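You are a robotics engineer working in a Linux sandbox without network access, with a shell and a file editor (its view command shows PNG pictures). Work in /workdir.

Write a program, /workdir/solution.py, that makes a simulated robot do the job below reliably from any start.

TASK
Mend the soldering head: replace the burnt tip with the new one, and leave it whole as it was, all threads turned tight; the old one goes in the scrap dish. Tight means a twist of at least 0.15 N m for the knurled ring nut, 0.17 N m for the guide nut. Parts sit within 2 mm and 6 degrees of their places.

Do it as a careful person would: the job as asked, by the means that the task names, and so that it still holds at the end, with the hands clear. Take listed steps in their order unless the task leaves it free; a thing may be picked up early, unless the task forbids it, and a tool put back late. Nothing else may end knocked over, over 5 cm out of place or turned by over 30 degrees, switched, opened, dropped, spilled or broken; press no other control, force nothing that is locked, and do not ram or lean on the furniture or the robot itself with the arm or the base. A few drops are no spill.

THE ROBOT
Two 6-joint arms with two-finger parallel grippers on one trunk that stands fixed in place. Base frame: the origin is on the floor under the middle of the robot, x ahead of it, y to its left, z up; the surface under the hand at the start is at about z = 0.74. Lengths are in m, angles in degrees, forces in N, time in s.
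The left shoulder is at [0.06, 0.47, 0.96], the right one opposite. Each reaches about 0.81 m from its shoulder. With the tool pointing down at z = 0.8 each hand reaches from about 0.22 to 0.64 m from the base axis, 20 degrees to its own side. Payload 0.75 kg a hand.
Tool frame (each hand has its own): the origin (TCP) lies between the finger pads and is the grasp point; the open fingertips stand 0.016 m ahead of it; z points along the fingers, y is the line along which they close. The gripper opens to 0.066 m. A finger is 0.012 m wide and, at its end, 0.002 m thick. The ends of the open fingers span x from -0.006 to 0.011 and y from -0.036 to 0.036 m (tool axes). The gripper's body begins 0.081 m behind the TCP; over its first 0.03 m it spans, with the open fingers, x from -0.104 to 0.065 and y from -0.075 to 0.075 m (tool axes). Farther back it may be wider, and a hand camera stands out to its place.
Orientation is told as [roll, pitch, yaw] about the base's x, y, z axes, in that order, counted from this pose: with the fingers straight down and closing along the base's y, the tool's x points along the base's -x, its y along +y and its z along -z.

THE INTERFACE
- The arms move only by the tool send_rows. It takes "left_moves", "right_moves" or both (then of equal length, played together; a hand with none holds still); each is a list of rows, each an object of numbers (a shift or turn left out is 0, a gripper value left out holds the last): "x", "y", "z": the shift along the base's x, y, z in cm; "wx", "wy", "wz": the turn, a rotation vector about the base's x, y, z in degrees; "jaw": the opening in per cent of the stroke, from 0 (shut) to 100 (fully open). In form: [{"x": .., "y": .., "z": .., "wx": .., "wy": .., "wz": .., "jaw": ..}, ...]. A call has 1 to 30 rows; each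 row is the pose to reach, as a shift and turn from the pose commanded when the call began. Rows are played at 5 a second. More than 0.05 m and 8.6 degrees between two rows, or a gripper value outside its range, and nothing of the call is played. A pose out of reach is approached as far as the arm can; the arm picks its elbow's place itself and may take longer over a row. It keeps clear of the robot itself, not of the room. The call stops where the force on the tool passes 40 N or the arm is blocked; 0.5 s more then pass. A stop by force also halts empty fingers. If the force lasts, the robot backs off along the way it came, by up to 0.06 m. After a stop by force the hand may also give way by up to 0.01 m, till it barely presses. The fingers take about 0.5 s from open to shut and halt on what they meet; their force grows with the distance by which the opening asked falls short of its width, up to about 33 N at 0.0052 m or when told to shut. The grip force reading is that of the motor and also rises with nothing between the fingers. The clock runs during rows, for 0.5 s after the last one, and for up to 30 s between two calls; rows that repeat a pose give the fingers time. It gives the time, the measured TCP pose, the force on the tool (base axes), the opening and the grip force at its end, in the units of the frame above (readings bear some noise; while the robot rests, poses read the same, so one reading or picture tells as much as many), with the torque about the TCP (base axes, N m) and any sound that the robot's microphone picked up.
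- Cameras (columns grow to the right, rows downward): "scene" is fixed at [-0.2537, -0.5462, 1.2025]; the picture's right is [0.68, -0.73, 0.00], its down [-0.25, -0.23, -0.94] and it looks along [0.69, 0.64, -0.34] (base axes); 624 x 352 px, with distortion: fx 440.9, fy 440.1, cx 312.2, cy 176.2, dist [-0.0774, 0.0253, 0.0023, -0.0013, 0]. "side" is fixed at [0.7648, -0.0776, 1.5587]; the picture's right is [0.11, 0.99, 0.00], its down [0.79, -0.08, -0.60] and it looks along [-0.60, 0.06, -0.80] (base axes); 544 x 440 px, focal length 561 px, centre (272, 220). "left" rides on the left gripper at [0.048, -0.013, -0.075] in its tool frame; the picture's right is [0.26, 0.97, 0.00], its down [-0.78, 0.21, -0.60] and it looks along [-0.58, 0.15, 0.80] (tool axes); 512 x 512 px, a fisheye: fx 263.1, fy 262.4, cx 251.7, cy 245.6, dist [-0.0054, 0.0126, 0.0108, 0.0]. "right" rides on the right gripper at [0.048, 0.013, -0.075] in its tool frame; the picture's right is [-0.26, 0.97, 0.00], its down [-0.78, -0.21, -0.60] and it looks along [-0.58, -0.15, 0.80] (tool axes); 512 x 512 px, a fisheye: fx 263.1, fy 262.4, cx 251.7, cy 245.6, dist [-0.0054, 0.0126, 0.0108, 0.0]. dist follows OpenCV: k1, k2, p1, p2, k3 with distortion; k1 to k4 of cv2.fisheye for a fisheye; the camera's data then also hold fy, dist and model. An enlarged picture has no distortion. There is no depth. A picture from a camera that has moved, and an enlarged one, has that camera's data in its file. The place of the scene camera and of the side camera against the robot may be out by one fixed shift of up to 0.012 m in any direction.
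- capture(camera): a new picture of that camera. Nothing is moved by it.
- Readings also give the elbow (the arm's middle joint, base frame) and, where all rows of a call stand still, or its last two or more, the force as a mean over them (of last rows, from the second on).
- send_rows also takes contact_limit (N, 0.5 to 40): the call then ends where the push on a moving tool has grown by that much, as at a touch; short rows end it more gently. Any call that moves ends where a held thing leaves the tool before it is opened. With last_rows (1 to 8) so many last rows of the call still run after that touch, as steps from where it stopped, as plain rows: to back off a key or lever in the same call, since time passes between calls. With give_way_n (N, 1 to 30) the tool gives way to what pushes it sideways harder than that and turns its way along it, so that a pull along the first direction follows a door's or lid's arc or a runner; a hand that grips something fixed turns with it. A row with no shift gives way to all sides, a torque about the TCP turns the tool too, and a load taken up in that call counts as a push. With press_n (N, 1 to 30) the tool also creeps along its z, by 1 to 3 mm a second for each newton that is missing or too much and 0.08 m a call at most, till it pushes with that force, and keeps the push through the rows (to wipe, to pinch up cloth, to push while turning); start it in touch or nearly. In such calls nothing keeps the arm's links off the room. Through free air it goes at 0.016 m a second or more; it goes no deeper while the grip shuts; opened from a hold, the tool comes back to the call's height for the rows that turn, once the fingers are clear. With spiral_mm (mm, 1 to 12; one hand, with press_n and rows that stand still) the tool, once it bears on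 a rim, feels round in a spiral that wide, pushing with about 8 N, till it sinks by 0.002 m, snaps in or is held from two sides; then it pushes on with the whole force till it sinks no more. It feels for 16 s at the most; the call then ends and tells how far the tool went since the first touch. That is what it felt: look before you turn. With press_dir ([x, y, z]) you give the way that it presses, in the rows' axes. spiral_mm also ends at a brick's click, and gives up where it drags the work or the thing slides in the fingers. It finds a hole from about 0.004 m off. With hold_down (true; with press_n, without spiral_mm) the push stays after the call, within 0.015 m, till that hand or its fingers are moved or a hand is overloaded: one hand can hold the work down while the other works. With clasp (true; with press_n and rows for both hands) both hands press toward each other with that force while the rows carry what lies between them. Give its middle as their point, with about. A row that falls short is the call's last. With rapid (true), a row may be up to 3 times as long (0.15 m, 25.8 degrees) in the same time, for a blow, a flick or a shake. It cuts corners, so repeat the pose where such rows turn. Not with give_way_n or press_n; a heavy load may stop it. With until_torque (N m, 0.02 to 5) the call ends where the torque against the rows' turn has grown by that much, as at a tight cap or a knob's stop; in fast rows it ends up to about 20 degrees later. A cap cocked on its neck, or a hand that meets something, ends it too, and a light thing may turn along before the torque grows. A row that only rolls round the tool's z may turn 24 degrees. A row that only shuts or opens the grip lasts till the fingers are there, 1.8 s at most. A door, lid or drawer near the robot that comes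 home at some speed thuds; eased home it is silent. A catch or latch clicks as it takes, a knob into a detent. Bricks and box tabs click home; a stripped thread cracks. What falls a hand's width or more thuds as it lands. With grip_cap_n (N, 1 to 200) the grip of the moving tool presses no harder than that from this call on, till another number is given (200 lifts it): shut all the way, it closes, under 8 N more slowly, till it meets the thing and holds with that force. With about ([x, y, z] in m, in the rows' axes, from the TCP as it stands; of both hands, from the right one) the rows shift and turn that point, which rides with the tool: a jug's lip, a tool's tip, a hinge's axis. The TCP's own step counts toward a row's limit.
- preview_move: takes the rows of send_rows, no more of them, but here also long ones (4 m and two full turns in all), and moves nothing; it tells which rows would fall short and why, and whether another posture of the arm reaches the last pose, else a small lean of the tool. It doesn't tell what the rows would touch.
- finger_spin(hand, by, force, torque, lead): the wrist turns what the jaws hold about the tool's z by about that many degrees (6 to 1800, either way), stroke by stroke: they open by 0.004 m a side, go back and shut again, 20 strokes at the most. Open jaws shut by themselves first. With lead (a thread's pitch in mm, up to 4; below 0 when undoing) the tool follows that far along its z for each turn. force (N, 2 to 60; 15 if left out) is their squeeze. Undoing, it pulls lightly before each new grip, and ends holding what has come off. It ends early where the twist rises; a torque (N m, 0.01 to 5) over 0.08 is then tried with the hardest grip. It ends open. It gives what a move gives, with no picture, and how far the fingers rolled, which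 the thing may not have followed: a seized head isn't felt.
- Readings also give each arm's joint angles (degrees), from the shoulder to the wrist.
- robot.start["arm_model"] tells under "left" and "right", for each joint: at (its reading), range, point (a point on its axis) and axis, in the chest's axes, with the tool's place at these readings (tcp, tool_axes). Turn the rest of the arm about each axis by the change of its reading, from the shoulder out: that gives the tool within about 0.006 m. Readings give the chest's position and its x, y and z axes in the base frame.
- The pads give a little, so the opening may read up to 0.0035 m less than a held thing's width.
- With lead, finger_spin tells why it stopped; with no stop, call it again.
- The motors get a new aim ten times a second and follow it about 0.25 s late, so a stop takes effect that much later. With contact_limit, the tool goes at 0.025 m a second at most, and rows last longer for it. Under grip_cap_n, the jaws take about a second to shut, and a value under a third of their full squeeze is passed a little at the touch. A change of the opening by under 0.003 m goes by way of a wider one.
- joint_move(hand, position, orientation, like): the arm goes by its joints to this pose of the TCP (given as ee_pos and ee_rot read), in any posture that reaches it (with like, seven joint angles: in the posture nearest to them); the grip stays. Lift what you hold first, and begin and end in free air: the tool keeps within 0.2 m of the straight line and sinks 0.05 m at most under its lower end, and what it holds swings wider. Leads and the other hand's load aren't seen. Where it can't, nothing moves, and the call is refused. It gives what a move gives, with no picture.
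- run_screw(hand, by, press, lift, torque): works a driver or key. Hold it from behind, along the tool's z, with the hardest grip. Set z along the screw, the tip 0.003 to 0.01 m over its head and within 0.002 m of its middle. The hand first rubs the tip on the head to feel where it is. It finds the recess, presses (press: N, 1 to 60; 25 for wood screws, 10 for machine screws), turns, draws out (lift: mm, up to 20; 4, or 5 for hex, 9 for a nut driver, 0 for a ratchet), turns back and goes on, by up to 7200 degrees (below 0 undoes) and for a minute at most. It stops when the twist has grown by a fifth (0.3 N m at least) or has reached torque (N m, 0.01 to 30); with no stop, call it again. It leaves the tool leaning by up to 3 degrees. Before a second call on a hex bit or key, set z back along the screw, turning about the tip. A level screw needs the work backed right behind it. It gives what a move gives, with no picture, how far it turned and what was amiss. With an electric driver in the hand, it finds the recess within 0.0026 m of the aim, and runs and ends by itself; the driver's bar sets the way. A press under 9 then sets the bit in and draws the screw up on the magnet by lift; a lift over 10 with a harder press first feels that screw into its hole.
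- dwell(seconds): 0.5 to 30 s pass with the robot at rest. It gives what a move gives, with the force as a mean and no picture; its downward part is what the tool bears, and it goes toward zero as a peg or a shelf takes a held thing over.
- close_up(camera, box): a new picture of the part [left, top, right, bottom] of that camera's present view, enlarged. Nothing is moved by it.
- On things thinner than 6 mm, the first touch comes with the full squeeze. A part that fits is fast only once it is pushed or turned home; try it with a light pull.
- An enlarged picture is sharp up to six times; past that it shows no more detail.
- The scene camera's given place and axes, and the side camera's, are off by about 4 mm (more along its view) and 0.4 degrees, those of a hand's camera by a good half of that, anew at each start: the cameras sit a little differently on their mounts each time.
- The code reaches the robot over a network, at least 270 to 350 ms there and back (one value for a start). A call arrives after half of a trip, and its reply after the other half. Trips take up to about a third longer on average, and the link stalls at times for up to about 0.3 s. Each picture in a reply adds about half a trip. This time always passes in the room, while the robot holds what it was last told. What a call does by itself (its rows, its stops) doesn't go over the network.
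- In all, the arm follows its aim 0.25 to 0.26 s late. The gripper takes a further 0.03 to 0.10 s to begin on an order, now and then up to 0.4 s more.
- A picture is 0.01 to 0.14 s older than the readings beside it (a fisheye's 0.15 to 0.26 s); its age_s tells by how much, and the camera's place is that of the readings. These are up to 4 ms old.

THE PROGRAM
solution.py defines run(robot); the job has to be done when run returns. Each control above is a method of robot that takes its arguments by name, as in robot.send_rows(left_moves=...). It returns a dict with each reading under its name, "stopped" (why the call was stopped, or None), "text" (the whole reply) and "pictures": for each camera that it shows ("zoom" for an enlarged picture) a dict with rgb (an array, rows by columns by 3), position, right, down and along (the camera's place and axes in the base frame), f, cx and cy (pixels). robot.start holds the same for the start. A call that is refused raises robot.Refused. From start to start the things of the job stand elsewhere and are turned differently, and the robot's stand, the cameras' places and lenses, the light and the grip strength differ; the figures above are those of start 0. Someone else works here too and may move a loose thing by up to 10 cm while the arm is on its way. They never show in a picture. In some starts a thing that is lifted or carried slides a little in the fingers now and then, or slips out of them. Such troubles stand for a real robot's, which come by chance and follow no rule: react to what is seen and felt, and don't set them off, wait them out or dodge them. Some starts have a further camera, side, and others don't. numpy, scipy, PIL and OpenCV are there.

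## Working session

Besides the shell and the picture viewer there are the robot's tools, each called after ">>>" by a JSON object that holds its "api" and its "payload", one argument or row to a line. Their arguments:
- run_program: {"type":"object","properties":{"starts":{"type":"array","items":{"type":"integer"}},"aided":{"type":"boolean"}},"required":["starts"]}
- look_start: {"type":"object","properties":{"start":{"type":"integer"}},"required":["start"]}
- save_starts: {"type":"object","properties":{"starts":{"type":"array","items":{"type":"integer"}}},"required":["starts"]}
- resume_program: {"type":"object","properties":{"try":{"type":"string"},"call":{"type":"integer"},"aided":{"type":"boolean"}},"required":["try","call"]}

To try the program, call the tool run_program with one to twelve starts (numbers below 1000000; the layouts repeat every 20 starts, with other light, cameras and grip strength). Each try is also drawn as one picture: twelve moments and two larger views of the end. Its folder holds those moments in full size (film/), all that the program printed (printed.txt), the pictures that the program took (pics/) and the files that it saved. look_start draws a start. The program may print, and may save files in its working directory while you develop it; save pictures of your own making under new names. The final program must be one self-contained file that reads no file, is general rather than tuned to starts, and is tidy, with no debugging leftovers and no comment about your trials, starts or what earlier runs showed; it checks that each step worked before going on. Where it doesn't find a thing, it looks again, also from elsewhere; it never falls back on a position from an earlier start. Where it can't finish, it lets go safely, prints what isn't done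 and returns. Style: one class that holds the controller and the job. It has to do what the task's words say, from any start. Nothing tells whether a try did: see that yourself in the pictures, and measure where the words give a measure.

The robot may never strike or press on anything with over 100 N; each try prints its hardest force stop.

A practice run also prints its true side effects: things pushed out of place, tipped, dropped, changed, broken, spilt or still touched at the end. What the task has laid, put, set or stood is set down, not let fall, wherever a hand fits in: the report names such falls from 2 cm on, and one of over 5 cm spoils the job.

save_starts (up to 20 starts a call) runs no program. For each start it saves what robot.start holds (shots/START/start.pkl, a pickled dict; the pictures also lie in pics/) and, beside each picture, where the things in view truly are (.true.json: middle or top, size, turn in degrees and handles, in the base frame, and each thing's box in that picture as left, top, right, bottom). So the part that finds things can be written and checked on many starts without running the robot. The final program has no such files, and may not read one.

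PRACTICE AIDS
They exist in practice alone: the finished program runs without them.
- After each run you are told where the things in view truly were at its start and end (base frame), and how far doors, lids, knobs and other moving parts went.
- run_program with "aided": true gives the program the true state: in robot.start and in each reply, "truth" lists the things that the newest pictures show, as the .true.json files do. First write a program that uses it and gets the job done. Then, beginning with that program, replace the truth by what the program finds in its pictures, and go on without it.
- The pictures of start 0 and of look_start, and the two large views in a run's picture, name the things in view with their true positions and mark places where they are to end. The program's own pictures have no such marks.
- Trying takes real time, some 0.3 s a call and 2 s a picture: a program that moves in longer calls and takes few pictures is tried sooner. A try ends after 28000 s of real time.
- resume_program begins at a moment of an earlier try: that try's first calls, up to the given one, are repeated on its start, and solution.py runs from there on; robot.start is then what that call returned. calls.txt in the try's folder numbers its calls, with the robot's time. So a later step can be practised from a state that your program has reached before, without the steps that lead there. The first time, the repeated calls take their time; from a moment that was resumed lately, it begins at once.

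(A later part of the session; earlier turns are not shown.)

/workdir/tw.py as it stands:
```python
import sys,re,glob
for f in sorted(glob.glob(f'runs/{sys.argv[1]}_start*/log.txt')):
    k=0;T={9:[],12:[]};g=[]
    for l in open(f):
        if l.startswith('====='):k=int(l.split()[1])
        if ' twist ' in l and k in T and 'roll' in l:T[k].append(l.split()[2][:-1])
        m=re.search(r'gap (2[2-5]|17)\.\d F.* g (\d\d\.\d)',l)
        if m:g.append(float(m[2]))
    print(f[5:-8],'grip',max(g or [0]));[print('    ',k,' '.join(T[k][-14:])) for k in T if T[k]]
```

```bash
cd /workdir; cp final_041.py solution.py; python tw.py 043; for s in 211 206 200; do echo "#### $s"; awk '/===== 8/{p=1} /===== 10/{p=0} p' runs/043_start$s/log.txt | grep "=====\|twist\|STOP\|ring nut\|MARK\| gap \|obs .z sleeve" | tr -s ' ' | cut -c1-200 | sed 's/ag .* s \[/[/' | tail -60; done
```

```text
043_start200 grip 33.7
     9 -0.00 0.02 0.19 0.24 0.28 0.32 0.26 0.34
     12 0.02 0.04 0.00 0.03 0.08 0.06 0.21 0.16 0.14 0.06 0.18 0.28 0.26 0.36
043_start201 grip 33.7
     9 0.02 0.18 0.13 0.16 0.24 0.29 0.26 0.32 0.16 0.15 0.13 0.22 0.31 0.37
     12 0.04 0.05 0.00 0.03 0.05 0.06 0.11 0.06 0.19 0.20 0.24 0.31 0.37
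043_start202 grip 33.7
     9 0.03 0.03 0.28 0.29 0.29 0.25 0.28 0.43
     12 0.00 0.05 0.02 0.03 0.01 0.17 0.21 0.21 0.18 0.08 0.20 0.25 0.31 0.33
043_start203 grip 33.6
     9 0.08 0.04 0.08 0.44 0.41 0.11 0.06 0.18 0.19 0.27 0.33
     12 0.06 0.02 0.02 0.05 0.03 -0.00 0.23 0.29 0.30
043_start206 grip 33.9
     9 0.02 0.04 0.30 0.03 0.10 0.22 0.45 0.23 0.06 0.14 0.30 0.40
     12 0.08 0.01 0.09 0.01 0.07 0.12 0.12 0.16 0.16 0.06 0.14 0.27 0.30 0.36
043_start211 grip 33.5
     9 0.11 -0.00 0.22 0.23 0.04 0.02 0.09 0.41 0.23 0.09 0.03 0.30 0.03 0.33
#### 211
 330 glide l tcp [ -0.27 -3.86 932.63] z [ 1.19 -0.15] hd -46.0 gap 11.6 F [-1.1 -0.8 -1.9] M [-0.04 -0.02 -0.03] q [45. 43. 49. -2. 89. -4.] g 10.6
 331 glide l tcp [ -0.61 -3.01 916.6 ] z [1.07 0.15] hd -46.0 gap 11.6 F [ 0.9 -1.2 -1.9] M [ 0.03 0.01 -0.02] q [45. 43. 52. -2. 86. -4.] g 10.5
 332 glide l tcp [ 0.21 -4.11 871.52] z [ 1.28 -0.21] hd -46.0 gap 11.6 F [ 7.2 -6.7 2.1] M [0.04 0.14 0.01] q [45. 45. 57. -2. 78. -4.] g 10.8
 333 gap l tcp [ -0.6 -3.52 871.7 ] z [ 1.14 -0.05] hd -45.9 gap 25.6 F [-2.3 2. -1.5] M [-0.09 -0.12 0. ] q [45. 45. 57. -2. 79. -4.] g 0.1
 334 glide l tcp [ -0.57 -3.33 908.43] z [ 1.4 -0.22] hd -45.9 gap 25.6 F [ 1.5 -1.9 -0.3] M [-0.01 0.08 0.02] q [45. 43. 53. -2. 84. -4.] g 0.1
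 336 obs lz sleeve ok ag 0.71 n 183 sur 1.1 [ 0.01 -0.35 0.95 0.03 0.09 -0. ] 0.1s [ -2.13 -2.43 852.99] z [ 0.08 -0.02] yaw -0.9 TRUE[336] [ -2. -2. 852.] yaw -104.0 tilt 0
MARK 9 337 t 609.8 wall 10:44:17
===== 9 tighten the ring nut
PLAN turn ring nut left lean 0.0 hd -120
 338 glide l tcp [ -1.23 -3.18 941.8 ] z [ 1.43 -0.32] hd -45.6 gap 25.6 F [ 1.4 -0.8 -0.8] M [ 0.04 0.1 -0.01] q [45. 42. 49. -2. 89. -4.] g 0.0
 339 sweep l tcp [ -1.91 -2.88 941.09] z [ 0. -0.06] hd 59.1 gap 25.6 F [ 5.8 -5.9 1.8] M [0.14 0.05 0. ] q [ 45. 43. 47. -1. 91. 101.] g 0.0
 341 glide l tcp [ -2.11 -1.62 867.83] z [-0.05 -0.05] hd 59.2 gap 33.6 F [ 1.2 -1.8 0.1] M [0.08 0.09 0. ] q [ 45. 45. 58. -1. 79. 101.] g 0.0
 343 obs lz ring nut ok ag 0.56 n 428 sur 1.2 [-0.31 0.27 0.27 -0.03 0.32 0. ] 0.1s [ -2.35 -1.78 837.72] z [0.26 0.01] yaw -1.0 TRUE[343] [ -2. -1. 837.] yaw 111.0 tilt 0
 344 glide l tcp [ -1.84 -1.88 844.51] z [ 0.09 -0.07] hd 59.3 gap 33.6 F [-5. 5.5 -0.9] M [-0.04 -0.13 0. ] q [ 45. 46. 59. -2. 75. 101.] g 0.0
 345 gap l tcp [ -1.95 -1.89 844.71] z [ 0. -0.01] hd 59.3 gap 24.8 F [-0.5 -0.4 0.2] M [0.07 0.21 0.03] q [ 45. 46. 59. -1. 76. 101.] g 32.9
 346 twist 0.001 roll -78.9 aim -79.2
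 352 obs lz ring nut ok ag 0.62 n 442 sur 1.0 [-0.17 -0.18 -0.09 0.18 0.12 0.01] 0.1s [ -2.4 -1.44 836.33] z [ 0.32 -0.05] yaw -1.1 TRUE[352] [ -2. -1. 836.] yaw 115.0 tilt 0
 357 obs lz ring nut ok ag 0.62 n 442 sur 0.4 [-0.02 -0.14 0.27 0.03 -0.01 0.01] 0.1s [ -2.36 -1.12 835.27] z [ 0.31 -0.05] yaw -1.1 TRUE[357] [ -2. -1. 835.] yaw -55.0 tilt 0
 362 obs lz ring nut ok ag 0.65 n 437 sur 0.3 [-0.02 0.01 0.1 0.07 0.08 0.01] 0.1s [ -2.48 -0.99 834.22] z [ 0.33 -0.06] yaw -1.1 TRUE[362] [ -2. -1. 834.] yaw 132.0 tilt 0
 363 gap l tcp [ -2.07 -1.24 844.64] z [-0.03 0.08] hd 59.0 gap 24.0 F [-0.4 0.1 1.8] M [0.06 0.18 0.05] q [ 45. 46. 59. -2. 76. 101.] g 33.3
 364 twist 0.040 roll -78.8 aim -79.2
 366 gap l tcp [ -2.26 -1.54 844.06] z [ 0. -0.06] hd 58.9 gap 24.0 F [-0.6 1.2 0.2] M [-0.02 -0.08 -0.02] q [ 45. 46. 59. -1. 76. 101.] g 32.7
 367 twist 0.110 roll -78.4 aim -79.2
 369 gap l tcp [ -1.95 -1.34 843.67] z [-0.06 -0.15] hd 59.0 gap 24.0 F [-4.7 5.2 0.8] M [-0.08 -0.16 0. ] q [ 45. 46. 59. -1. 75. 101.] g 32.9
 STOP 370 send_rows stopped in row 3 (left hand): the torque grew by the amount asked; the commanded pose is now the measured one
 374 obs lz ring nut ok ag 0.62 n 442 sur 0.8 [ 0.11 -0.08 0.48 0.06 0.06 -0.02] 0.1s [ -2.48 -0.92 833.46] z [ 0.34 -0.06] yaw -1.1 TRUE[374] [ -2. -1. 833.] yaw 123.0 tilt 0
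 380 gap l tcp [ -2.22 -1.11 843.7 ] z [ 0.02 -0.06] hd 58.8 gap 24.8 F [ 2.5 -2.8 -0.2] M [0.08 0.04 0. ] q [ 45. 46. 59. -2. 75. 100.] g 33.1
 381 twist -0.000 roll 96.8 aim 96.4
 382 twist 0.220 roll 93.9 aim 92.4
 383 twist 0.230 roll 90.3 aim 88.4
 384 twist 0.040 roll 84.6 aim 84.4
 385 twist 0.020 roll 80.6 aim 80.4
 386 twist 0.090 roll 76.8 aim 76.4
 387 twist 0.410 roll 75.2 aim 72.4
PLAN turn ring nut left lean 0.0 hd 60
 389 glide l tcp [ -2.39 -0.9 942.35] z [-0.07 -0.19] hd 58.4 gap 34.0 F [-3.1 2.7 -1.4] M [-0.05 -0.11 -0.02] q [ 45. 43. 47. -1. 91. 100.] g 0.1
 391 sweep l tcp [ -1.49 -0.89 939.29] z [-0.11 0.31] hd -121.3 gap 34.0 F [-1.1 1.9 -1.2] M [-0.05 0. 0.04] q [ 45. 43. 47. -2. 92. -80.] g 0.0
 393 glide l tcp [ -1.7 -1.48 867.9 ] z [ 0.22 -0.24] hd -121.0 gap 34.0 F [-2.7 1.8 -1.4] M [-0.14 -0.09 -0.04] q [ 45. 45. 58. -1. 79. -79.] g 0.1
 395 obs lz ring nut ok ag 0.58 n 429 sur 1.1 [ 0.07 -0.08 0.09 0.22 0.24 0.01] 0.1s [ -2.34 -1.65 833.01] z [0. 0.] yaw -1.1 TRUE[395] [ -2. -1. 833.] yaw 107.0 tilt 0
 396 glide l tcp [ -1.79 -1.67 843.92] z [ 0.14 -0.16] hd -121.1 gap 34.0 F [-0.4 -1.5 0. ] M [ 0.03 -0.01 0. ] q [ 45. 46. 59. -1. 76. -79.] g 0.1
 399 gap l tcp [ -1.99 -1.67 844.11] z [ 0.05 -0.11] hd -121.1 gap 24.8 F [-3.2 2.2 -0.6] M [-0.09 -0.16 0.04] q [ 45. 47. 59. -1. 76. -79.] g 33.0
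MARK 9 446 t 786.2 wall 10:48:50
===== 9 tighten the ring nut
PLAN turn ring nut left lean 0.0 hd -120
 447 glide l tcp [ -2.5 -2.67 938.45] z [-0.26 -0.19] hd -121.2 gap 34.0 F [-1.7 2.3 -3.2] M [-0.16 -0.08 -0.01] q [ 45. 43. 47. -1. 91. -80.] g 0.1
 449 sweep l tcp [ -1.12 -0.95 943.33] z [0.34 0. ] hd 59.2 gap 34.0 F [-0.6 1.5 -1.5] M [ 0.05 -0.03 0.01] q [ 45. 43. 47. -2. 92. 101.] g 0.1
 451 glide l tcp [ -2.09 -0.52 866.7 ] z [0.17 0.07] hd 59.0 gap 34.0 F [-4.6 4.7 -1.7] M [-0.07 -0.12 -0.02] q [ 45. 45. 58. -2. 79. 101.] g 0.0
 453 obs lz ring nut ok ag 0.55 n 425 sur 2.7 [-0.39 0.25 0.61 -0.07 -0.02 -0. ] 0.1s [ -2.39 -1.35 833.05] z [0. 0.] yaw -1.1 TRUE[453] [ -2. -1. 833.] yaw 116.0 tilt 0
 454 glide l tcp [ -2. -1.32 843.91] z [ 0.04 -0. ] hd 59.1 gap 34.0 F [-4.6 4.1 -0.7] M [-0.09 -0.15 -0.01] q [ 45. 46. 59. -1. 76. 101.] g 0.1
 455 gap l tcp [ -2.11 -1.32 844. ] z [0.1 0.08] hd 59.1 gap 24.8 F [-0.3 0.7 0.4] M [-0.09 0.04 0. ] q [ 45. 46. 59. -2. 76. 101.] g 33.5
 STOP 456 send_rows stopped in row 3 (left hand): the torque grew by the amount asked; the commanded pose is now the measured one
 460 obs lz ring nut ok ag 0.63 n 441 sur 1.6 [-0.23 -0.06 0.61 -0.01 0.21 0.01] 0.1s [ -2.52 -1.01 833.27] z [0. 0.] yaw -1.1 TRUE[460] [ -2. -1. 833.] yaw 117.0 tilt 0
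 462 gap l tcp [ -1.67 -0.92 843.22] z [-0.02 0.03] hd 59.0 gap 24.8 F [ 4.9 -5.1 2.3] M [ 0.26 0.3 -0.05] q [ 45. 47. 59. -1. 76. 101.] g 32.8
 463 twist 0.230 roll 98.1 aim 96.5
 464 twist 0.090 roll 93.3 aim 92.5
 465 twist 0.030 roll 88.9 aim 88.5
 466 twist 0.300 roll 86.9 aim 84.5
 467 twist 0.030 roll 81.1 aim 80.5
 468 twist 0.330 roll 78.6 aim 76.5
MARK 10 470 t 825.3 wall 10:49:50
#### 206
 325 glide l tcp [-52.2 192.54 973.73] z [ 0.69 -0.44] hd -14.9 gap 11.6 F [-0.2 -0.3 -0.7] M [-0.1 -0.04 0. ] q [ 16. -10. 118. 2. 70. 1.] g 10.6
 326 sweep l tcp [ -2.16 -6.63 974.15] z [-0. -0.35] hd -47.1 gap 11.6 F [-2. 0.5 -1.1] M [-0.1 -0.04 -0.03] q [40. 17. 84. 2. 78. -7.] g 10.7
 328 obs lz sleeve ok ag 0.68 n 260 sur 0.9 [-0.49 -0.29 0.38 -0.4 0.5 0.08] 0.1s [ -5.5 -3.98 953.05] z [0.7 0.02] yaw -47.0 TRUE[328] [ -5. -4. 952.] yaw -90.0 tilt 0
 329 glide l tcp [ -1.8 -4.93 949.65] z [ 0.57 -0.06] hd -47.4 gap 11.6 F [-0.2 -1.4 0.3] M [0.06 0.13 0.01] q [40. 17. 88. 1. 73. -7.] g 11.2
 331 obs lz sleeve ok ag 0.67 n 257 sur 0.3 [-0.08 -0.03 0.2 0.01 -0.07 0.03] 0.1s [ -4.02 -1.59 928.35] z [-0.02 -0.42] yaw -47.1 TRUE[331] [ -3. -1. 928.] yaw -90.0 tilt 0
 333 glide l tcp [ -1.87 -5.7 932.49] z [ 0.54 -0.32] hd -47.3 gap 11.6 F [-3.1 3.3 -1.3] M [-0.1 -0.05 0.02] q [40. 18. 90. 1. 70. -8.] g 10.8
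 334 glide l tcp [ -1.82 -5.56 917.46] z [ 0.46 -0.27] hd -47.3 gap 11.6 F [-1.5 1.1 -1.6] M [-0.13 -0.05 0.03] q [40. 19. 91. 1. 67. -7.] g 10.6
 335 glide l tcp [ -1.53 -6.27 873.7 ] z [ 0.47 -0.4 ] hd -47.5 gap 11.6 F [-0.3 0.7 4.4] M [0. 0.11 0.03] q [40. 23. 95. 1. 60. -8.] g 10.6
 336 gap l tcp [ -1.43 -6.27 873.6 ] z [ 0.47 -0.4 ] hd -47.5 gap 26.5 F [ 0.5 -0.5 1.3] M [0.04 0.12 0.02] q [40. 23. 95. 1. 60. -8.] g 0.1
 337 glide l tcp [ -1.37 -6.39 905.14] z [ 0.1 -0.05] hd -47.5 gap 26.5 F [-0.2 -0.9 -1.1] M [ 0.02 0. -0.03] q [40. 21. 92. 1. 66. -8.] g 0.1
 339 obs lz sleeve ok ag 0.70 n 184 sur 0.9 [ 0.24 -0.03 1.09 0.1 0.18 -0. ] 0.1s [ -4.2 -3.16 853.16] z [ 0.14 -0.09] yaw -1.9 TRUE[339] [ -4. -3. 852.] yaw -90.0 tilt 0
MARK 9 340 t 603.3 wall 10:43:46
===== 9 tighten the ring nut
PLAN turn ring nut left lean 0.0 hd -120
 341 glide l tcp [ -1.96 -6.68 939.97] z [ 0.15 -0.2 ] hd -47.4 gap 26.5 F [-0.5 0.3 -2.1] M [ 0. -0.16 0.02] q [40. 18. 88. 1. 72. -8.] g 0.1
 342 sweep l tcp [ -5.7 -2.55 939.66] z [-0.23 0.35] hd 58.1 gap 26.5 F [-0.9 0.5 -1.3] M [0.1 0.07 0. ] q [40. 18. 89. 1. 72. 98.] g 0.1
 344 glide l tcp [ -2.98 -2.85 865.82] z [ 0.14 -0.03] hd 58.3 gap 34.5 F [-0.3 0.6 0.2] M [-0.01 0.04 0. ] q [40. 23. 96. 1. 59. 98.] g 0.0
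 346 obs lz ring nut ok ag 0.59 n 430 sur 1.0 [-0.3 0.17 0.33 -0.1 -0.05 -0.02] 0.1s [ -4.54 -2.73 837.72] z [-0.03 0.08] yaw -2.0 TRUE[346] [ -4. -3. 837.] yaw 126.0 tilt 0
 348 glide l tcp [ -4.09 -2.76 844. ] z [ 0.33 -0.12] hd 58.0 gap 34.5 F [-1.8 1.1 -1.2] M [-0.13 -0.07 0.02] q [40. 25. 98. 1. 55. 98.] g 0.0
 349 gap l tcp [ -5.26 -2.63 843.94] z [0.13 0.12] hd 57.7 gap 24.0 F [-3.3 2.9 0.2] M [-0.16 -0.09 0. ] q [40. 25. 98. 1. 56. 98.] g 33.3
 350 twist 0.020 roll -81.8 aim -82.5
 356 obs lz ring nut ok ag 0.68 n 442 sur 0.9 [ 0.01 -0.04 -0.06 -0.04 -0.39 0.01] 0.1s [ -4.59 -2.17 836.47] z [-0.21 0.1 ] yaw -2.0 TRUE[356] [ -4. -2. 836.] yaw 133.0 tilt 0
 363 obs lz ring nut ok ag 0.68 n 444 sur 1.0 [ 0.1 -0.17 0.04 0.07 0.17 -0.02] 0.1s [ -4.62 -2.09 835.26] z [-0.16 0.08] yaw -1.9 TRUE[363] [ -4. -2. 835.] yaw -45.0 tilt 0
 368 obs lz ring nut ok ag 0.69 n 444 sur 0.4 [-0.01 -0.01 0.26 0.07 0.04 -0.01] 0.1s [ -4.58 -1.8 834.29] z [-0.15 0.07] yaw -1.9 TRUE[368] [ -4. -2. 834.] yaw 134.0 tilt 0
 369 gap l tcp [ -5.24 -1.46 843.35] z [-0.11 0.51] hd 57.7 gap 24.1 F [-1.5 0.8 0.1] M [-0.08 -0.03 -0.02] q [40. 25. 97. 1. 56. 98.] g 33.3
 370 twist 0.041 roll -81.9 aim -82.4
 372 gap l tcp [ -4.93 -0.86 842.85] z [-0.06 0.59] hd 57.7 gap 24.0 F [-1.2 1.3 0.4] M [-0.22 -0.17 -0.01] q [40. 25. 97. 1. 56. 98.] g 32.9
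 STOP 373 send_rows stopped in row 15 (left hand): the torque grew by the amount asked; the commanded pose is now the measured one
 377 obs lz ring nut ok ag 0.68 n 445 sur 0.4 [-0.05 -0.02 -0. -0.01 -0.08 0. ] 0.1s [ -4.81 -1.49 833.49] z [-0.18 0.08] yaw -1.8 TRUE[377] [ -4. -2. 833.] yaw 135.0 tilt 0
 379 gap l tcp [ -5.63 -1.45 842.58] z [-0.2 0.09] hd 58.5 gap 24.0 F [-2.3 1.1 -0.3] M [-0.17 -0.22 0.13] q [40. 25. 98. 2. 56. 98.] g 32.8
 380 twist 0.309 roll 95.6 aim 93.6
 381 twist 0.039 roll 90.0 aim 89.6
 382 twist 0.100 roll 86.4 aim 85.6
 383 twist 0.220 roll 83.1 aim 81.6
 384 twist 0.459 roll 80.8 aim 77.6
PLAN turn ring nut left lean 0.0 hd 60
 386 glide l tcp [ -5.63 -1.81 940.41] z [-0.07 0.08] hd 58.2 gap 34.2 F [-0.3 0.6 -1.3] M [-0.05 -0.12 0.01] q [40. 17. 90. 1. 71. 98.] g 0.1
 388 sweep l tcp [ -3.13 -2.02 943.39] z [ 0.32 -0.04] hd -121.9 gap 34.2 F [ 3.4 -2.3 1.5] M [0.12 0.08 0.01] q [ 40. 17. 89. 1. 72. -82.] g 0.1
 390 glide l tcp [ -3.82 -2.93 865.55] z [ 0.24 -0.07] hd -122.0 gap 34.2 F [ 2.9 -2.9 -0.6] M [0.11 0.11 0. ] q [ 40. 23. 96. 1. 59. -82.] g 0.1
 392 obs lz ring nut ok ag 0.59 n 431 sur 0.8 [-0.11 -0.13 0.07 0.05 -0.13 0.02] 0.1s [ -5.11 -2.06 833.01] z [0. 0.] yaw -1.7 TRUE[392] [ -5. -1. 833.] yaw 120.0 tilt 0
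 394 glide l tcp [ -5.32 -1.58 844.37] z [ 0.22 -0.09] hd -121.5 gap 34.2 F [-2.4 2. -0.5] M [-0.14 -0.08 0. ] q [ 40. 25. 98. 1. 55. -82.] g 0.0
 396 gap l tcp [ -5.31 -1.68 844.47] z [ 0.22 -0.09] hd -121.5 gap 24.8 F [-0.9 1.7 -0.1] M [-0.16 -0.06 0.04] q [ 40. 25. 98. 1. 55. -82.] g 32.9
MARK 9 419 t 756.3 wall 10:47:27
===== 9 tighten the ring nut
PLAN turn ring nut left lean 0.0 hd -120
 420 glide l tcp [ -5.48 -2.02 940.71] z [ 0.06 -0.02] hd -121.5 gap 33.8 F [ 0.1 -0.5 -0.3] M [ 0. -0.09 0.03] q [ 40. 17. 90. 1. 71. -82.] g 0.0
 422 sweep l tcp [ -4.89 -2.82 943.18] z [ 0.16 -0.21] hd 58.2 gap 33.8 F [-0.1 0.6 0.5] M [-0.04 0.05 -0.01] q [40. 17. 89. 2. 72. 98.] g 0.0
 424 glide l tcp [ -4.89 -2.79 866.35] z [0.02 0.18] hd 58.5 gap 33.8 F [ 1.1 -0.8 1.7] M [ 0.13 0.1 -0.02] q [40. 23. 96. 1. 59. 98.] g 0.0
 426 obs lz ring nut ok ag 0.60 n 437 sur 3.2 [-0.25 0.28 0.92 -0.04 0.2 -0.02] 0.1s [ -5.11 -1.68 833.09] z [0. 0.] yaw -1.7 TRUE[426] [ -5. -2. 833.] yaw 130.0 tilt 0
 428 glide l tcp [ -4.76 -2.96 843.32] z [0.16 0.02] hd 58.1 gap 33.8 F [ 3.7 -2.5 0.1] M [ 0.09 0.11 -0.05] q [40. 25. 98. 1. 56. 98.] g 0.0
 431 gap l tcp [ -5.81 -1.43 843.38] z [0.07 0.44] hd 58.0 gap 24.0 F [-0.1 -0.8 0. ] M [-0.04 0.02 0. ] q [40. 25. 98. 1. 56. 98.] g 32.9
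 STOP 432 send_rows stopped in row 3 (left hand): the torque grew by the amount asked; the commanded pose is now the measured one
 436 obs lz ring nut ok ag 0.65 n 447 sur 1.2 [-0.14 -0.15 0.63 -0.04 -0.13 0. ] 0.1s [ -5.12 -1.61 833.24] z [0. 0.] yaw -1.8 TRUE[436] [ -5. -1. 833.] yaw 116.0 tilt 0
 438 gap l tcp [ -5.75 -2.26 843.22] z [-0.12 0.08] hd 58.1 gap 25.0 F [ 1.1 0. -0.1] M [0.22 0.14 0. ] q [40. 25. 98. 2. 56. 98.] g 33.0
 439 twist 0.230 roll 95.0 aim 93.6
 440 twist 0.060 roll 90.3 aim 89.6
 441 twist 0.140 roll 87.2 aim 85.6
 442 twist 0.300 roll 83.8 aim 81.6
 443 twist 0.400 roll 80.9 aim 77.6
MARK 10 445 t 797.2 wall 10:48:16
#### 200
 317 glide l tcp [-53.86 189.36 791. ] z [-0.05 -0.16] hd -44.9 gap 26.4 F [ 0.3 0.8 -0.9] M [-0.14 -0.1 0.03] q [ 45. 19. 123. -1. 39. -3.] g 0.1
 320 gap l tcp [-54.26 189.66 791.2 ] z [-0.12 -0.08] hd -44.9 gap 11.4 F [-1.9 0.3 -0.7] M [-0.12 -0.11 0.04] q [ 45. 18. 123. -1. 39. -3.] g 11.8
 321 glide l tcp [-53.25 188.2 814.33] z [ 0.05 -0.2 ] hd -44.9 gap 11.4 F [ 2.5 -2.2 -1.4] M [0.08 0.13 0.02] q [ 45. 15. 122. -1. 43. -2.] g 11.1
 322 glide l tcp [-53.25 189.3 867.7 ] z [-0.09 -0.2 ] hd -45.0 gap 11.4 F [-2.2 2.5 -1.3] M [-0.12 -0.09 0.02] q [ 45. 8. 119. -1. 53. -3.] g 11.5
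 323 glide l tcp [-53.93 189.16 974.97] z [-0.05 -0.31] hd -45.3 gap 11.4 F [ 1.5 -0.8 -0.3] M [0.12 0.18 0.03] q [ 45. -1. 108. -1. 73. -3.] g 11.9
 324 sweep l tcp [ 1.21 -3.39 972.18] z [-0.33 0.33] hd -59.8 gap 11.4 F [ 0.8 -1.3 0.1] M [ 0.04 -0.02 0.01] q [56. 37. 52. -1. 92. -7.] g 11.4
 326 obs lz sleeve ok ag 0.73 n 261 sur 1.0 [-0.39 -0.41 0.57 -0.34 0.39 0.09] 0.1s [ -0.33 0.2 951.14] z [ 0.52 -0.37] yaw -59.8 TRUE[326] [ 0. 0. 950.] yaw -92.0 tilt 0
 327 glide l tcp [ 2.47 -3.42 945.96] z [0.19 0.06] hd -60.1 gap 11.4 F [-0.3 -1. -1.1] M [-0.06 -0.09 0. ] q [56. 37. 58. -1. 87. -7.] g 12.1
 329 obs lz sleeve ok ag 0.73 n 257 sur 0.4 [-0.17 -0.06 0.21 -0.09 0.15 0.03] 0.1s [ 0.26 0.68 924.6 ] z [ 0.28 -0.4 ] yaw -60.0 TRUE[329] [ 1. 0. 924.] yaw -92.0 tilt 0
 334 glide l tcp [ 1.52 -3.95 934.88] z [ 0.45 -0.26] hd -59.9 gap 11.4 F [ 1.5 -3.2 0. ] M [0.11 0.04 0. ] q [56. 36. 60. -1. 84. -7.] g 11.1
 335 glide l tcp [ 1.8 -4.54 916.56] z [ 0.46 -0.26] hd -60.0 gap 11.4 F [ 3.9 -6.1 0. ] M [ 0.12 0.04 -0.01] q [56. 37. 62. -1. 81. -7.] g 11.7
 336 glide l tcp [ 1.5 -4.51 874.2 ] z [ 0.44 -0.16] hd -60.2 gap 11.4 F [ 0.8 -0.7 0.1] M [ 0.02 -0.06 0.02] q [56. 39. 67. -1. 75. -7.] g 11.3
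 337 gap l tcp [ 1.82 -4.91 872.21] z [ 0.58 -0.43] hd -60.3 gap 26.4 F [ 2.5 -5.5 0.7] M [0.1 0.07 0. ] q [56. 39. 67. -1. 74. -7.] g 0.1
 338 glide l tcp [ 1.15 -4.59 906.05] z [ 0.47 -0.26] hd -60.2 gap 26.4 F [ 2.9 -3.5 0.7] M [ 0.14 0.12 -0.03] q [56. 37. 64. -1. 79. -7.] g 0.0
 340 obs lz sleeve ok ag 0.76 n 182 sur 0.5 [ 0.04 -0.06 0.93 0.06 0.06 -0. ] 0.1s [ -0.2 -1.21 852.9 ] z [ 0.05 -0.05] yaw 0.2 TRUE[340] [ 0. -1. 852.] yaw -93.0 tilt 0
MARK 9 341 t 619.8 wall 10:44:07
===== 9 tighten the ring nut
PLAN turn ring nut left lean 0.0 hd -150
 342 glide l tcp [ 1.36 -5.07 940.47] z [ 0.35 -0.13] hd -60.2 gap 26.4 F [-0.3 1.4 -1.6] M [ 0.09 0.03 -0.01] q [56. 37. 59. -1. 85. -7.] g 0.1
 343 sweep l tcp [ -0.63 -1.79 940.67] z [-0.06 0. ] hd 30.0 gap 26.4 F [ 3.2 -3.5 1.3] M [ 0.1 -0.02 0.01] q [56. 36. 60. -1. 85. 83.] g 0.1
 345 glide l tcp [ 0.31 -2.44 864.42] z [-0.11 0.03] hd 30.1 gap 34.3 F [ 4.5 -6.8 -0.5] M [0.11 0.02 0.02] q [56. 40. 68. -1. 73. 83.] g 0.2
 347 obs lz ring nut ok ag 0.55 n 434 sur 0.9 [-0.19 0.18 -0.01 -0.17 -0.31 0.01] 0.1s [ -0.39 -0.73 837.49] z [-0.24 0.13] yaw 0.2 TRUE[347] [ 0. -1. 837.] yaw 128.0 tilt 0
 349 glide l tcp [ 0.37 -0.41 844.56] z [0.05 0.12] hd 30.2 gap 34.3 F [-0.4 1.4 -0.7] M [-0.09 -0.11 0.01] q [56. 41. 70. -1. 70. 83.] g 0.0
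 353 gap l tcp [ -0.03 -0.22 844.46] z [0.05 0.12] hd 30.2 gap 24.7 F [ 2.1 -2.3 0.4] M [ 0.02 -0.08 -0.04] q [56. 41. 70. -1. 70. 83.] g 32.8
 354 twist -0.009 roll -96.2 aim -96.5
 360 obs lz ring nut ok ag 0.66 n 441 sur 0.6 [-0.01 -0.04 -0.04 -0.09 -0.22 0. ] 0.1s [ -0.93 0.44 836.2 ] z [-0.35 0.17] yaw 0.5 TRUE[360] [ -1. 0. 836.] yaw 139.0 tilt 0
 366 obs lz ring nut ok ag 0.65 n 439 sur 0.2 [ 0.02 -0.02 -0.11 -0. -0.07 0. ] 0.1s [ -1.02 0.43 835.1 ] z [-0.39 0.17] yaw 0.5 TRUE[366] [ -1. 1. 835.] yaw -37.0 tilt 0
 374 obs lz ring nut ok ag 0.65 n 440 sur 0.3 [-0.05 -0.06 -0.01 -0.05 -0.05 0. ] 0.1s [ -0.98 0.47 833.87] z [-0.4 0.19] yaw 0.4 TRUE[374] [ 0. 0. 834.] yaw 142.0 tilt 0
 376 gap l tcp [ -0.97 0.81 844.23] z [0.16 0.19] hd 30.9 gap 24.1 F [ 0.4 -0.6 -1.4] M [-0.22 -0.05 0.01] q [56. 40. 71. -1. 70. 84.] g 33.2
 377 twist 0.021 roll -95.4 aim -96.0
 379 gap l tcp [ -2.28 0.7 844.73] z [-0.01 0.31] hd 30.2 gap 24.0 F [ 0.2 -1.8 0. ] M [ 0.08 -0.05 -0.01] q [56. 40. 71. -1. 70. 84.] g 32.8
 STOP 380 send_rows stopped in row 15 (left hand): the torque grew by the amount asked; the commanded pose is now the measured one
 384 obs lz ring nut ok ag 0.65 n 440 sur 0.3 [-0.05 -0.05 0.26 -0.04 0. 0.01] 0.1s [ -1.3 1.09 833.25] z [-0.4 0.2] yaw 0.6 TRUE[384] [ -1. 1. 833.] yaw 142.0 tilt 0
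 386 gap l tcp [ -1.42 0.8 842.94] z [ 0.04 -0.02] hd 30.6 gap 24.0 F [-0.2 -0.5 -0.3] M [-0.06 -0.18 0.01] q [56. 40. 71. -1. 69. 84.] g 32.9
 387 twist 0.190 roll 81.3 aim 79.7
 388 twist 0.240 roll 77.1 aim 75.7
 389 twist 0.280 roll 73.8 aim 71.7
 390 twist 0.320 roll 70.0 aim 67.7
PLAN turn ring nut left lean 0.0 hd 30
 392 glide l tcp [ -1.29 0.33 944.19] z [ 0.09 -0.23] hd 30.4 gap 33.8 F [-2.5 3.3 -1.7] M [-0.09 -0.17 -0.01] q [56. 35. 61. -1. 85. 84.] g 0.1
 394 sweep l tcp [ -1.88 2.49 937.75] z [-0.2 0.52] hd -149.5 gap 33.8 F [-1.3 2. -3. ] M [-0.15 -0.11 0. ] q [ 56. 35. 61. -1. 84. -96.] g 0.0
 396 glide l tcp [ -0.81 -0.06 867.84] z [ 0.12 -0.12] hd -149.4 gap 33.8 F [ 2.1 -4.5 -0.4] M [ 0.04 -0.06 0.01] q [ 56. 39. 69. -1. 73. -96.] g 0.1
 398 obs lz ring nut ok ag 0.58 n 431 sur 1.3 [-0.08 -0.2 0.16 0.24 0.12 -0.01] 0.1s [ -1.01 0.49 833.02] z [0. 0.] yaw 0.5 TRUE[398] [ -1. 1. 833.] yaw 128.0 tilt 0
 399 glide l tcp [ -1.42 0.56 843.18] z [0.09 0.18] hd -149.5 gap 33.8 F [-1.7 2.4 -1.6] M [-0.12 -0.12 -0.02] q [ 56. 40. 71. -1. 70. -96.] g 0.0
 401 gap l tcp [ -1.31 0.26 843.39] z [0.13 0.09] hd -149.5 gap 24.8 F [ 4.3 -5.8 1.8] M [0.26 0.22 0.01] q [ 56. 40. 71. -1. 70. -96.] g 32.6
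MARK 9 426 t 777.1 wall 10:47:30
===== 9 tighten the ring nut
PLAN turn ring nut left lean 0.0 hd -150
 427 glide l tcp [ -0.97 -0.91 941.24] z [ 0.13 -0.03] hd -149.4 gap 33.8 F [ 3.2 -5. 1.6] M [0.14 0.07 0.05] q [ 56. 35. 61. -1. 85. -96.] g 0.0
 429 sweep l tcp [ -1.07 1.29 945.35] z [ 0.35 -0.24] hd 30.7 gap 33.8 F [-0.6 -0.2 1.4] M [0.18 0.06 0.03] q [56. 34. 61. -1. 85. 84.] g 0.1
 431 glide l tcp [ -2.27 0.9 866.99] z [-0.02 -0.13] hd 30.7 gap 33.8 F [-2.7 3. -0.7] M [-0.08 -0.11 0. ] q [56. 38. 70. -1. 72. 84.] g 0.0
 433 obs lz ring nut ok ag 0.65 n 429 sur 1.8 [-0.29 0.19 0.33 -0.15 -0.18 -0.01] 0.1s [ -1.11 0.77 833.03] z [0. 0.] yaw 0.5 TRUE[433] [ -1. 1. 833.] yaw 137.0 tilt 0
 434 glide l tcp [ -0.77 -0.34 842.94] z [0.16 0.06] hd 30.7 gap 33.8 F [-1.7 2.8 -2.2] M [-0.15 -0.04 0.01] q [56. 40. 71. -1. 69. 84.] g 0.1
 437 gap l tcp [ -1.37 0.65 842.82] z [0.15 0.29] hd 30.7 gap 23.8 F [ 0.8 -1.9 3.1] M [0.25 0.19 0.01] q [56. 40. 71. -1. 69. 84.] g 32.9
 STOP 438 send_rows stopped in row 2 (left hand): the torque grew by the amount asked; the commanded pose is now the measured one
 442 obs lz ring nut ok ag 0.62 n 442 sur 1.9 [-0.05 0.1 0.35 -0.19 -0.45 0. ] 0.1s [ -1.19 0.94 833.21] z [0. 0.] yaw 0.6 TRUE[442] [ -1. 1. 833.] yaw 135.0 tilt 0
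 444 gap l tcp [ -1.03 1.2 842.21] z [ 0.01 -0. ] hd 30.5 gap 24.0 F [ 1.8 -3.6 -0.2] M [ 0.06 -0.05 -0.01] q [56. 40. 71. -1. 69. 84.] g 33.4
 445 twist 0.260 roll 81.4 aim 79.8
 446 twist 0.340 roll 77.8 aim 75.8
MARK 10 448 t 813.9 wall 10:48:10
```

```bash
cd /workdir; awk '/===== 11/{p=1} p' runs/043_start211/log.txt | grep -v "obs .w\|miss\|settle" | tr -s ' ' | cut -c1-230 | head -50
```

```text
===== 11 fit the guide nut
TAKES guide nut 14 0.2s
PLAN guide nut left lean 10 tool 10 side 0
 502 glide l tcp [ -2.6 -49.13 937.96] z [ 1.99 -5.01] hd -91.0 gap 32.4 F [ 7.8 -8. 1.9] M [0.12 0.1 0. ] q [ 47. 49. 37. 0. 91. -46.] g 0.0
 503 sweep l tcp [-58.83 143.82 946.86] z [ 7.51 -7.33] hd -44.9 gap 32.4 F [ 2.6 -1.6 0.6] M [0.05 0.14 0.01] q [ 35. 7. 104. 1. 60. -14.] g 0.0
 505 glide l tcp [-58.09 144.53 791.47] z [ 7.14 -6.97] hd -44.7 gap 32.4 F [ 0.5 0.2 -0.6] M [-0.12 -0.11 0.07] q [ 35. 24. 114. 2. 33. -16.] g 0.1
 507 obs lz guide nut NO ag 0.00 n 434 sur 0.0 [-0. -0. -0.01 0. 0. 0. ] 0.1s [-58.5 144.17 758.11] z [ 0.09 -0.1 ] yaw -45.0 TRUE[507] [ 29. 112. 758.] yaw -174.0 tilt 0
!!!!! TROUBLE 507 Trouble('the guide nut is not where it was') ['<lambda>:1653', 'fit:1526', 'carry:1463', 'take:1805', 'take:1330', 'reach_round:1315']
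FIND 507 guide nut
 508 glide l tcp [-59.49 144.2 944.23] z [ 7.3 -6.99] hd -45.2 gap 32.4 F [ 2.6 -1.7 0.8] M [0.04 0.15 0.04] q [ 35. 7. 104. 0. 60. -14.] g 0.1
 509 sweep l tcp [-58.67 144.47 942.19] z [ 0. -0.02] hd -35.1 gap 32.4 F [-1.2 2.1 -0.9] M [-0.12 -0.12 0.01] q [36. 13. 96. -1. 73. -2.] g 0.1
 510 gap l tcp [-58.96 143.97 942.3 ] z [-0.12 -0.18] hd -35.1 gap 66.0 F [-1.2 0.8 -0.6] M [0.07 0.01 0.03] q [36. 13. 96. -1. 73. -3.] g 0.0
 512 obs lz guide nut NO ag 0.00 n 0 sur 0.0 [-0. 0. -0. 0. 0. 0.] 0.0s [ -3.05 -71.38 871. ] z [0. 0.] yaw -0.6 TRUE[512] [ 29. 112. 758.] yaw -174.0 tilt 0
 513 obs lz guide nut NO ag 0.00 n 0 sur 0.0 [-0. 0. -0. 0. 0. 0.] 0.0s [ -3.05 -71.38 868. ] z [0. 0.] yaw -0.6 TRUE[513] [ 29. 112. 758.] yaw -174.0 tilt 0
 514 obs lz guide nut NO ag 0.00 n 0 sur 0.0 [-0. 0. 0. 0. 0. 0.] 0.0s [ -3.05 -71.38 865. ] z [0. 0.] yaw -0.6 TRUE[514] [ 29. 112. 758.] yaw -174.0 tilt 0
 515 obs lz guide nut NO ag 0.00 n 0 sur 0.0 [-0. 0. 0. 0. 0. 0.] 0.0s [ -3.05 -71.38 872. ] z [0. 0.] yaw -0.6 TRUE[515] [ 29. 112. 758.] yaw -174.0 tilt 0
search 5.2s 0.37/53[-104. 86. 760.] t89 0.36/45[-45. 88. 752.] t44 0.26/51[ 3. 121. 756.] t44 0.25/50[ 3. 120. 756.] t44
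search 5.1s 0.41/65[-96. 60. 760.] t89 0.39/54[-123. -9. 761.] t91 0.38/53[-123. -1. 761.] t91 0.37/55[-46. 78. 774.] t91
 518 obs lz guide nut NO ag 0.36 n 138 sur 0.5 [-0.03 0.06 0.09 -0.91 -0.54 -0.02] 0.1s [-102.85 60.42 760.48] z [-57.28 0.98] yaw 175.0 TRUE[518] [ 29. 112. 758.] yaw -174.0 tilt 0
search 4.2s 0.40/39[-199. 167. 753.] t90 0.37/40[-199. 115. 753.] t90 0.37/40[-199. 115. 752.] t91 0.33/39[-198. 115. 753.] t90
 520 obs lz guide nut NO ag 0.59 n 24 sur 0.6 [ 0.01 0.04 0.13 1.05 -0.58 0.01] 0.1s [-198.71 160.51 752.56] z [ 2.2 -57.26] yaw -83.7 TRUE[520] [ 29. 112. 758.] yaw -174.0 tilt 0
search 5.7s 0.76/99[ 31. 112. 748.] t1 0.68/73[ 34. 111. 762.] t180 0.52/101[ 36. 110. 753.] t43 0.50/102[ 36. 109. 752.] t43
 522 obs lz guide nut ok ag 0.69 n 215 sur 3.4 [ 3.89 1.16 -6.62 -2.64 1.84 0.02] 0.1s [ 31.39 111.36 758.93] z [-1.9 2.99] yaw 179.7 TRUE[522] [ 29. 112. 758.] yaw -174.0 tilt 0
FOUND 522 guide nut board [ 31.39 111.36 758.93] z [-1.9 2.99] yaw 179.7 tilt 176 TRUE[522] [ 29. 112. 758.] yaw -174.0 tilt 0
TAKES guide nut 18 0.9s
TAKES guide nut 14 0.2s
TAKES guide nut 14 0.2s
TAKES guide nut 14 0.2s
TAKES guide nut 14 0.3s
TAKES guide nut 30 0.4s
PLAN guide nut left lean 138 tool 39 side 1
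 524 sweep l tcp [ 29.05 116.92 937.6 ] z [ 8.12 -34.6 ] hd 105.7 gap 66.0 F [ 1.2 0.2 -1.2] M [-0.04 0.08 -0.06] q [20. 18. 98. 42. 51. 98.] g 0.1
 526 glide l tcp [ 30.43 115.92 781.67] z [ 8.55 -34.86] hd 105.2 gap 32.0 F [-0.4 -0.1 -0.5] M [ 0.05 -0.11 0.12] q [ 20. 36. 104. 64. 36. 68.] g 0.2
 528 obs lz guide nut ok ag 0.70 n 365 sur 4.6 [-0.9 3.08 -1.42 -1.37 0.72 0.01] 0.1s [ 28.3 111.57 760.79] z [-2.94 2.16] yaw -75.3 TRUE[528] [ 29. 112. 758.] yaw -174.0 tilt 0
 530 glide l tcp [ 27.69 116.77 763.07] z [ 7.59 -35.42] hd 106.6 gap 32.0 F [-1.2 0.2 0.6] M [-0.02 -0.03 -0.01] q [ 20. 39. 103. 67. 36. 65.] g 0.5
 536 gap l tcp [ 27.49 116.58 763.27] z [ 7.57 -35.5 ] hd 106.7 gap 23.2 F [1.5 0.3 0.2] M [ 0.04 -0.03 0. ] q [ 20. 39. 103. 67. 36. 65.] g 33.3
 537 glide l tcp [ 27.85 116.71 784.91] z [ 7.69 -35.48] hd 106.5 gap 23.2 F [ 0.6 -0.2 -0.7] M [ 0.07 -0.05 -0.02] q [ 20. 36. 104. 64. 37. 69.] g 33.2
TAKES guide nut 14 0.2s
TAKES guide nut 14 0.2s
TAKES guide nut 14 0.2s
TAKES guide nut 14 0.4s
TAKES guide nut 30 0.4s
PLAN put board [-53. 145. 763.3] tilt 90 tool 48
 538 glide l tcp [ 27.39 117.51 938.63] z [ 7.71 -35.28] hd 106.6 gap 23.2 F [-1.3 0.5 -0.5] M [-0.01 0.02 -0.03] q [20. 18. 98. 43. 51. 97.] g 33.4
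!!!!! TROUBLE 538 Trouble('the left arm has no posture for [397. 232. 942.]') ['<lambda>:1653', 'fit:1526', 'carry:1472', 'put:1807', 'put:1429', 'travel:1306', 'sweep:1798', 'sweep:876']
TAKES guide nut 14 0.2s
TAKES guide nut 14 0.2s
TAKES guide nut 14 0.2s
TAKES guide nut 14 0.3s
TAKES guide nut 30 0.4s
```

```bash
cd /workdir; ls; wc -l src/*.py; cat src/consts.py
```

```text
__pycache__
build.py
bundle.py
bundle2.pkl
bundle2.py
chaos.py
chaos2.py
core.py
dev.py
dev_old.py
devlib.py
exp1.py
exp10.py
exp11.py
exp12.py
exp13.py
exp14.py
exp15.py
exp16.py
exp17.py
exp2.py
exp3.py
exp4.py
exp5.py
exp6.py
exp7.py
exp8.py
exp9.py
final_041.py
fingG.pkl
full.py
gauge_t.py
kitmodel.py
lg.sh
log.txt
mock.py
mockf.py
mont.py
p.py
par004.pkl
patch.py
pics
poses004.pkl
pp.py
runs
shots
solution.py
src
src_031
src_033
src_034
src_036
src_039
src_040
src_041
src_old
start0
t1.py
t10.py
t11.py
t12.py
t13.py
t14.py
t15.py
t16.py
t17.py
t18.py
t19.py
t2.py
t20.py
t21.py
t22.py
t23.py
t24.py
t25.py
t26.py
t27.py
t28.py
t29.py
t3.py
t30.py
t31.py
t32.py
t33.py
t34.py
t4.py
t5.py
t6.py
t7.py
t8.py
t9.py
tri.py
true006.pkl
tw.py
v
   29 src/consts.py
  360 src/ctrl.py
  248 src/geom.py
  706 src/job.py
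   52 src/kin.py
   87 src/kit.py
    4 src/main.py
  217 src/vision.py
 1703 total


# ---------------------------------------------------------------- how the arms behave

STROKE = 66.0
HARDEST_GRIP = 200
LONGEST_REACH = 594.0    # from the shoulder to the wrist
TRUNK_FRONT = 235.0    # the wrist stays ahead of this, clear of the robot's body
PARKED = np.array([10.0, 0, 90, 0, 90, 10])
ROLL = np.eye(6)[5]
# Commanded minus reached joint angle after a move downward (first row) and upward (second row).
LAGS = np.array([[-0.15, -1.9, -0.85, -0.18, -0.2, -0.18], [0.12, -0.25, -0.1, 0.18, 0.2, 0.18]])
LAG_PLAY = np.array([0.15, 0.7, 0.4, 0.12, 0.15, 0.12])
LEARNING = np.array([0.3, 0.5, 0.25, 0.15, 0.15, 0.15])
STILL = np.array([0.025, 0.08, 0.06, 0.06, 0.06, 0.15])
# How far the true joint angles lie from their readings, and how that changes over a long move.
SLIP = (1, 1, 1, 2.5, 2.5, 3)
SLIP_DRIFT = np.array([0.03, 0.05, 0.05, 0.15, 0.15, 0.15])
ROOT_DRIFT = np.array([0.4, 0.4, 0.5, 0, 0, 0])
# Leans of the hand against a part's axis with which the part is fitted.
LEANS = (0, 3, 6, 10, 15, 20, 25, 30, 35, -3, -6, -15, -25, -35)
# Share of an outline that has to lie on a picture's edges, and the same for a grey part whose place is known.
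AGREEMENT, FAINT = 0.45, 0.35
# Proof asked of a picture for a part that is sought in the open, and for one that peeps out of another.
CERTAIN, PLAIN = 2.0, 1.0
# How far a held part is taken to have shifted and turned in the fingers, first and when it is not seen there.
PLAY_IN_FINGERS = ((0.3, 0.05, 1, 0.2, 1.5, 0.2), (3, 0.6, 5, 2, 8, 2), (5, 0.6, 6, 2, 25, 2))
# Twist readings (N m) that tell of a nut that meets its seat, and of one that is well past tight.
SNUG, TIGHT = 0.1, 0.29
```

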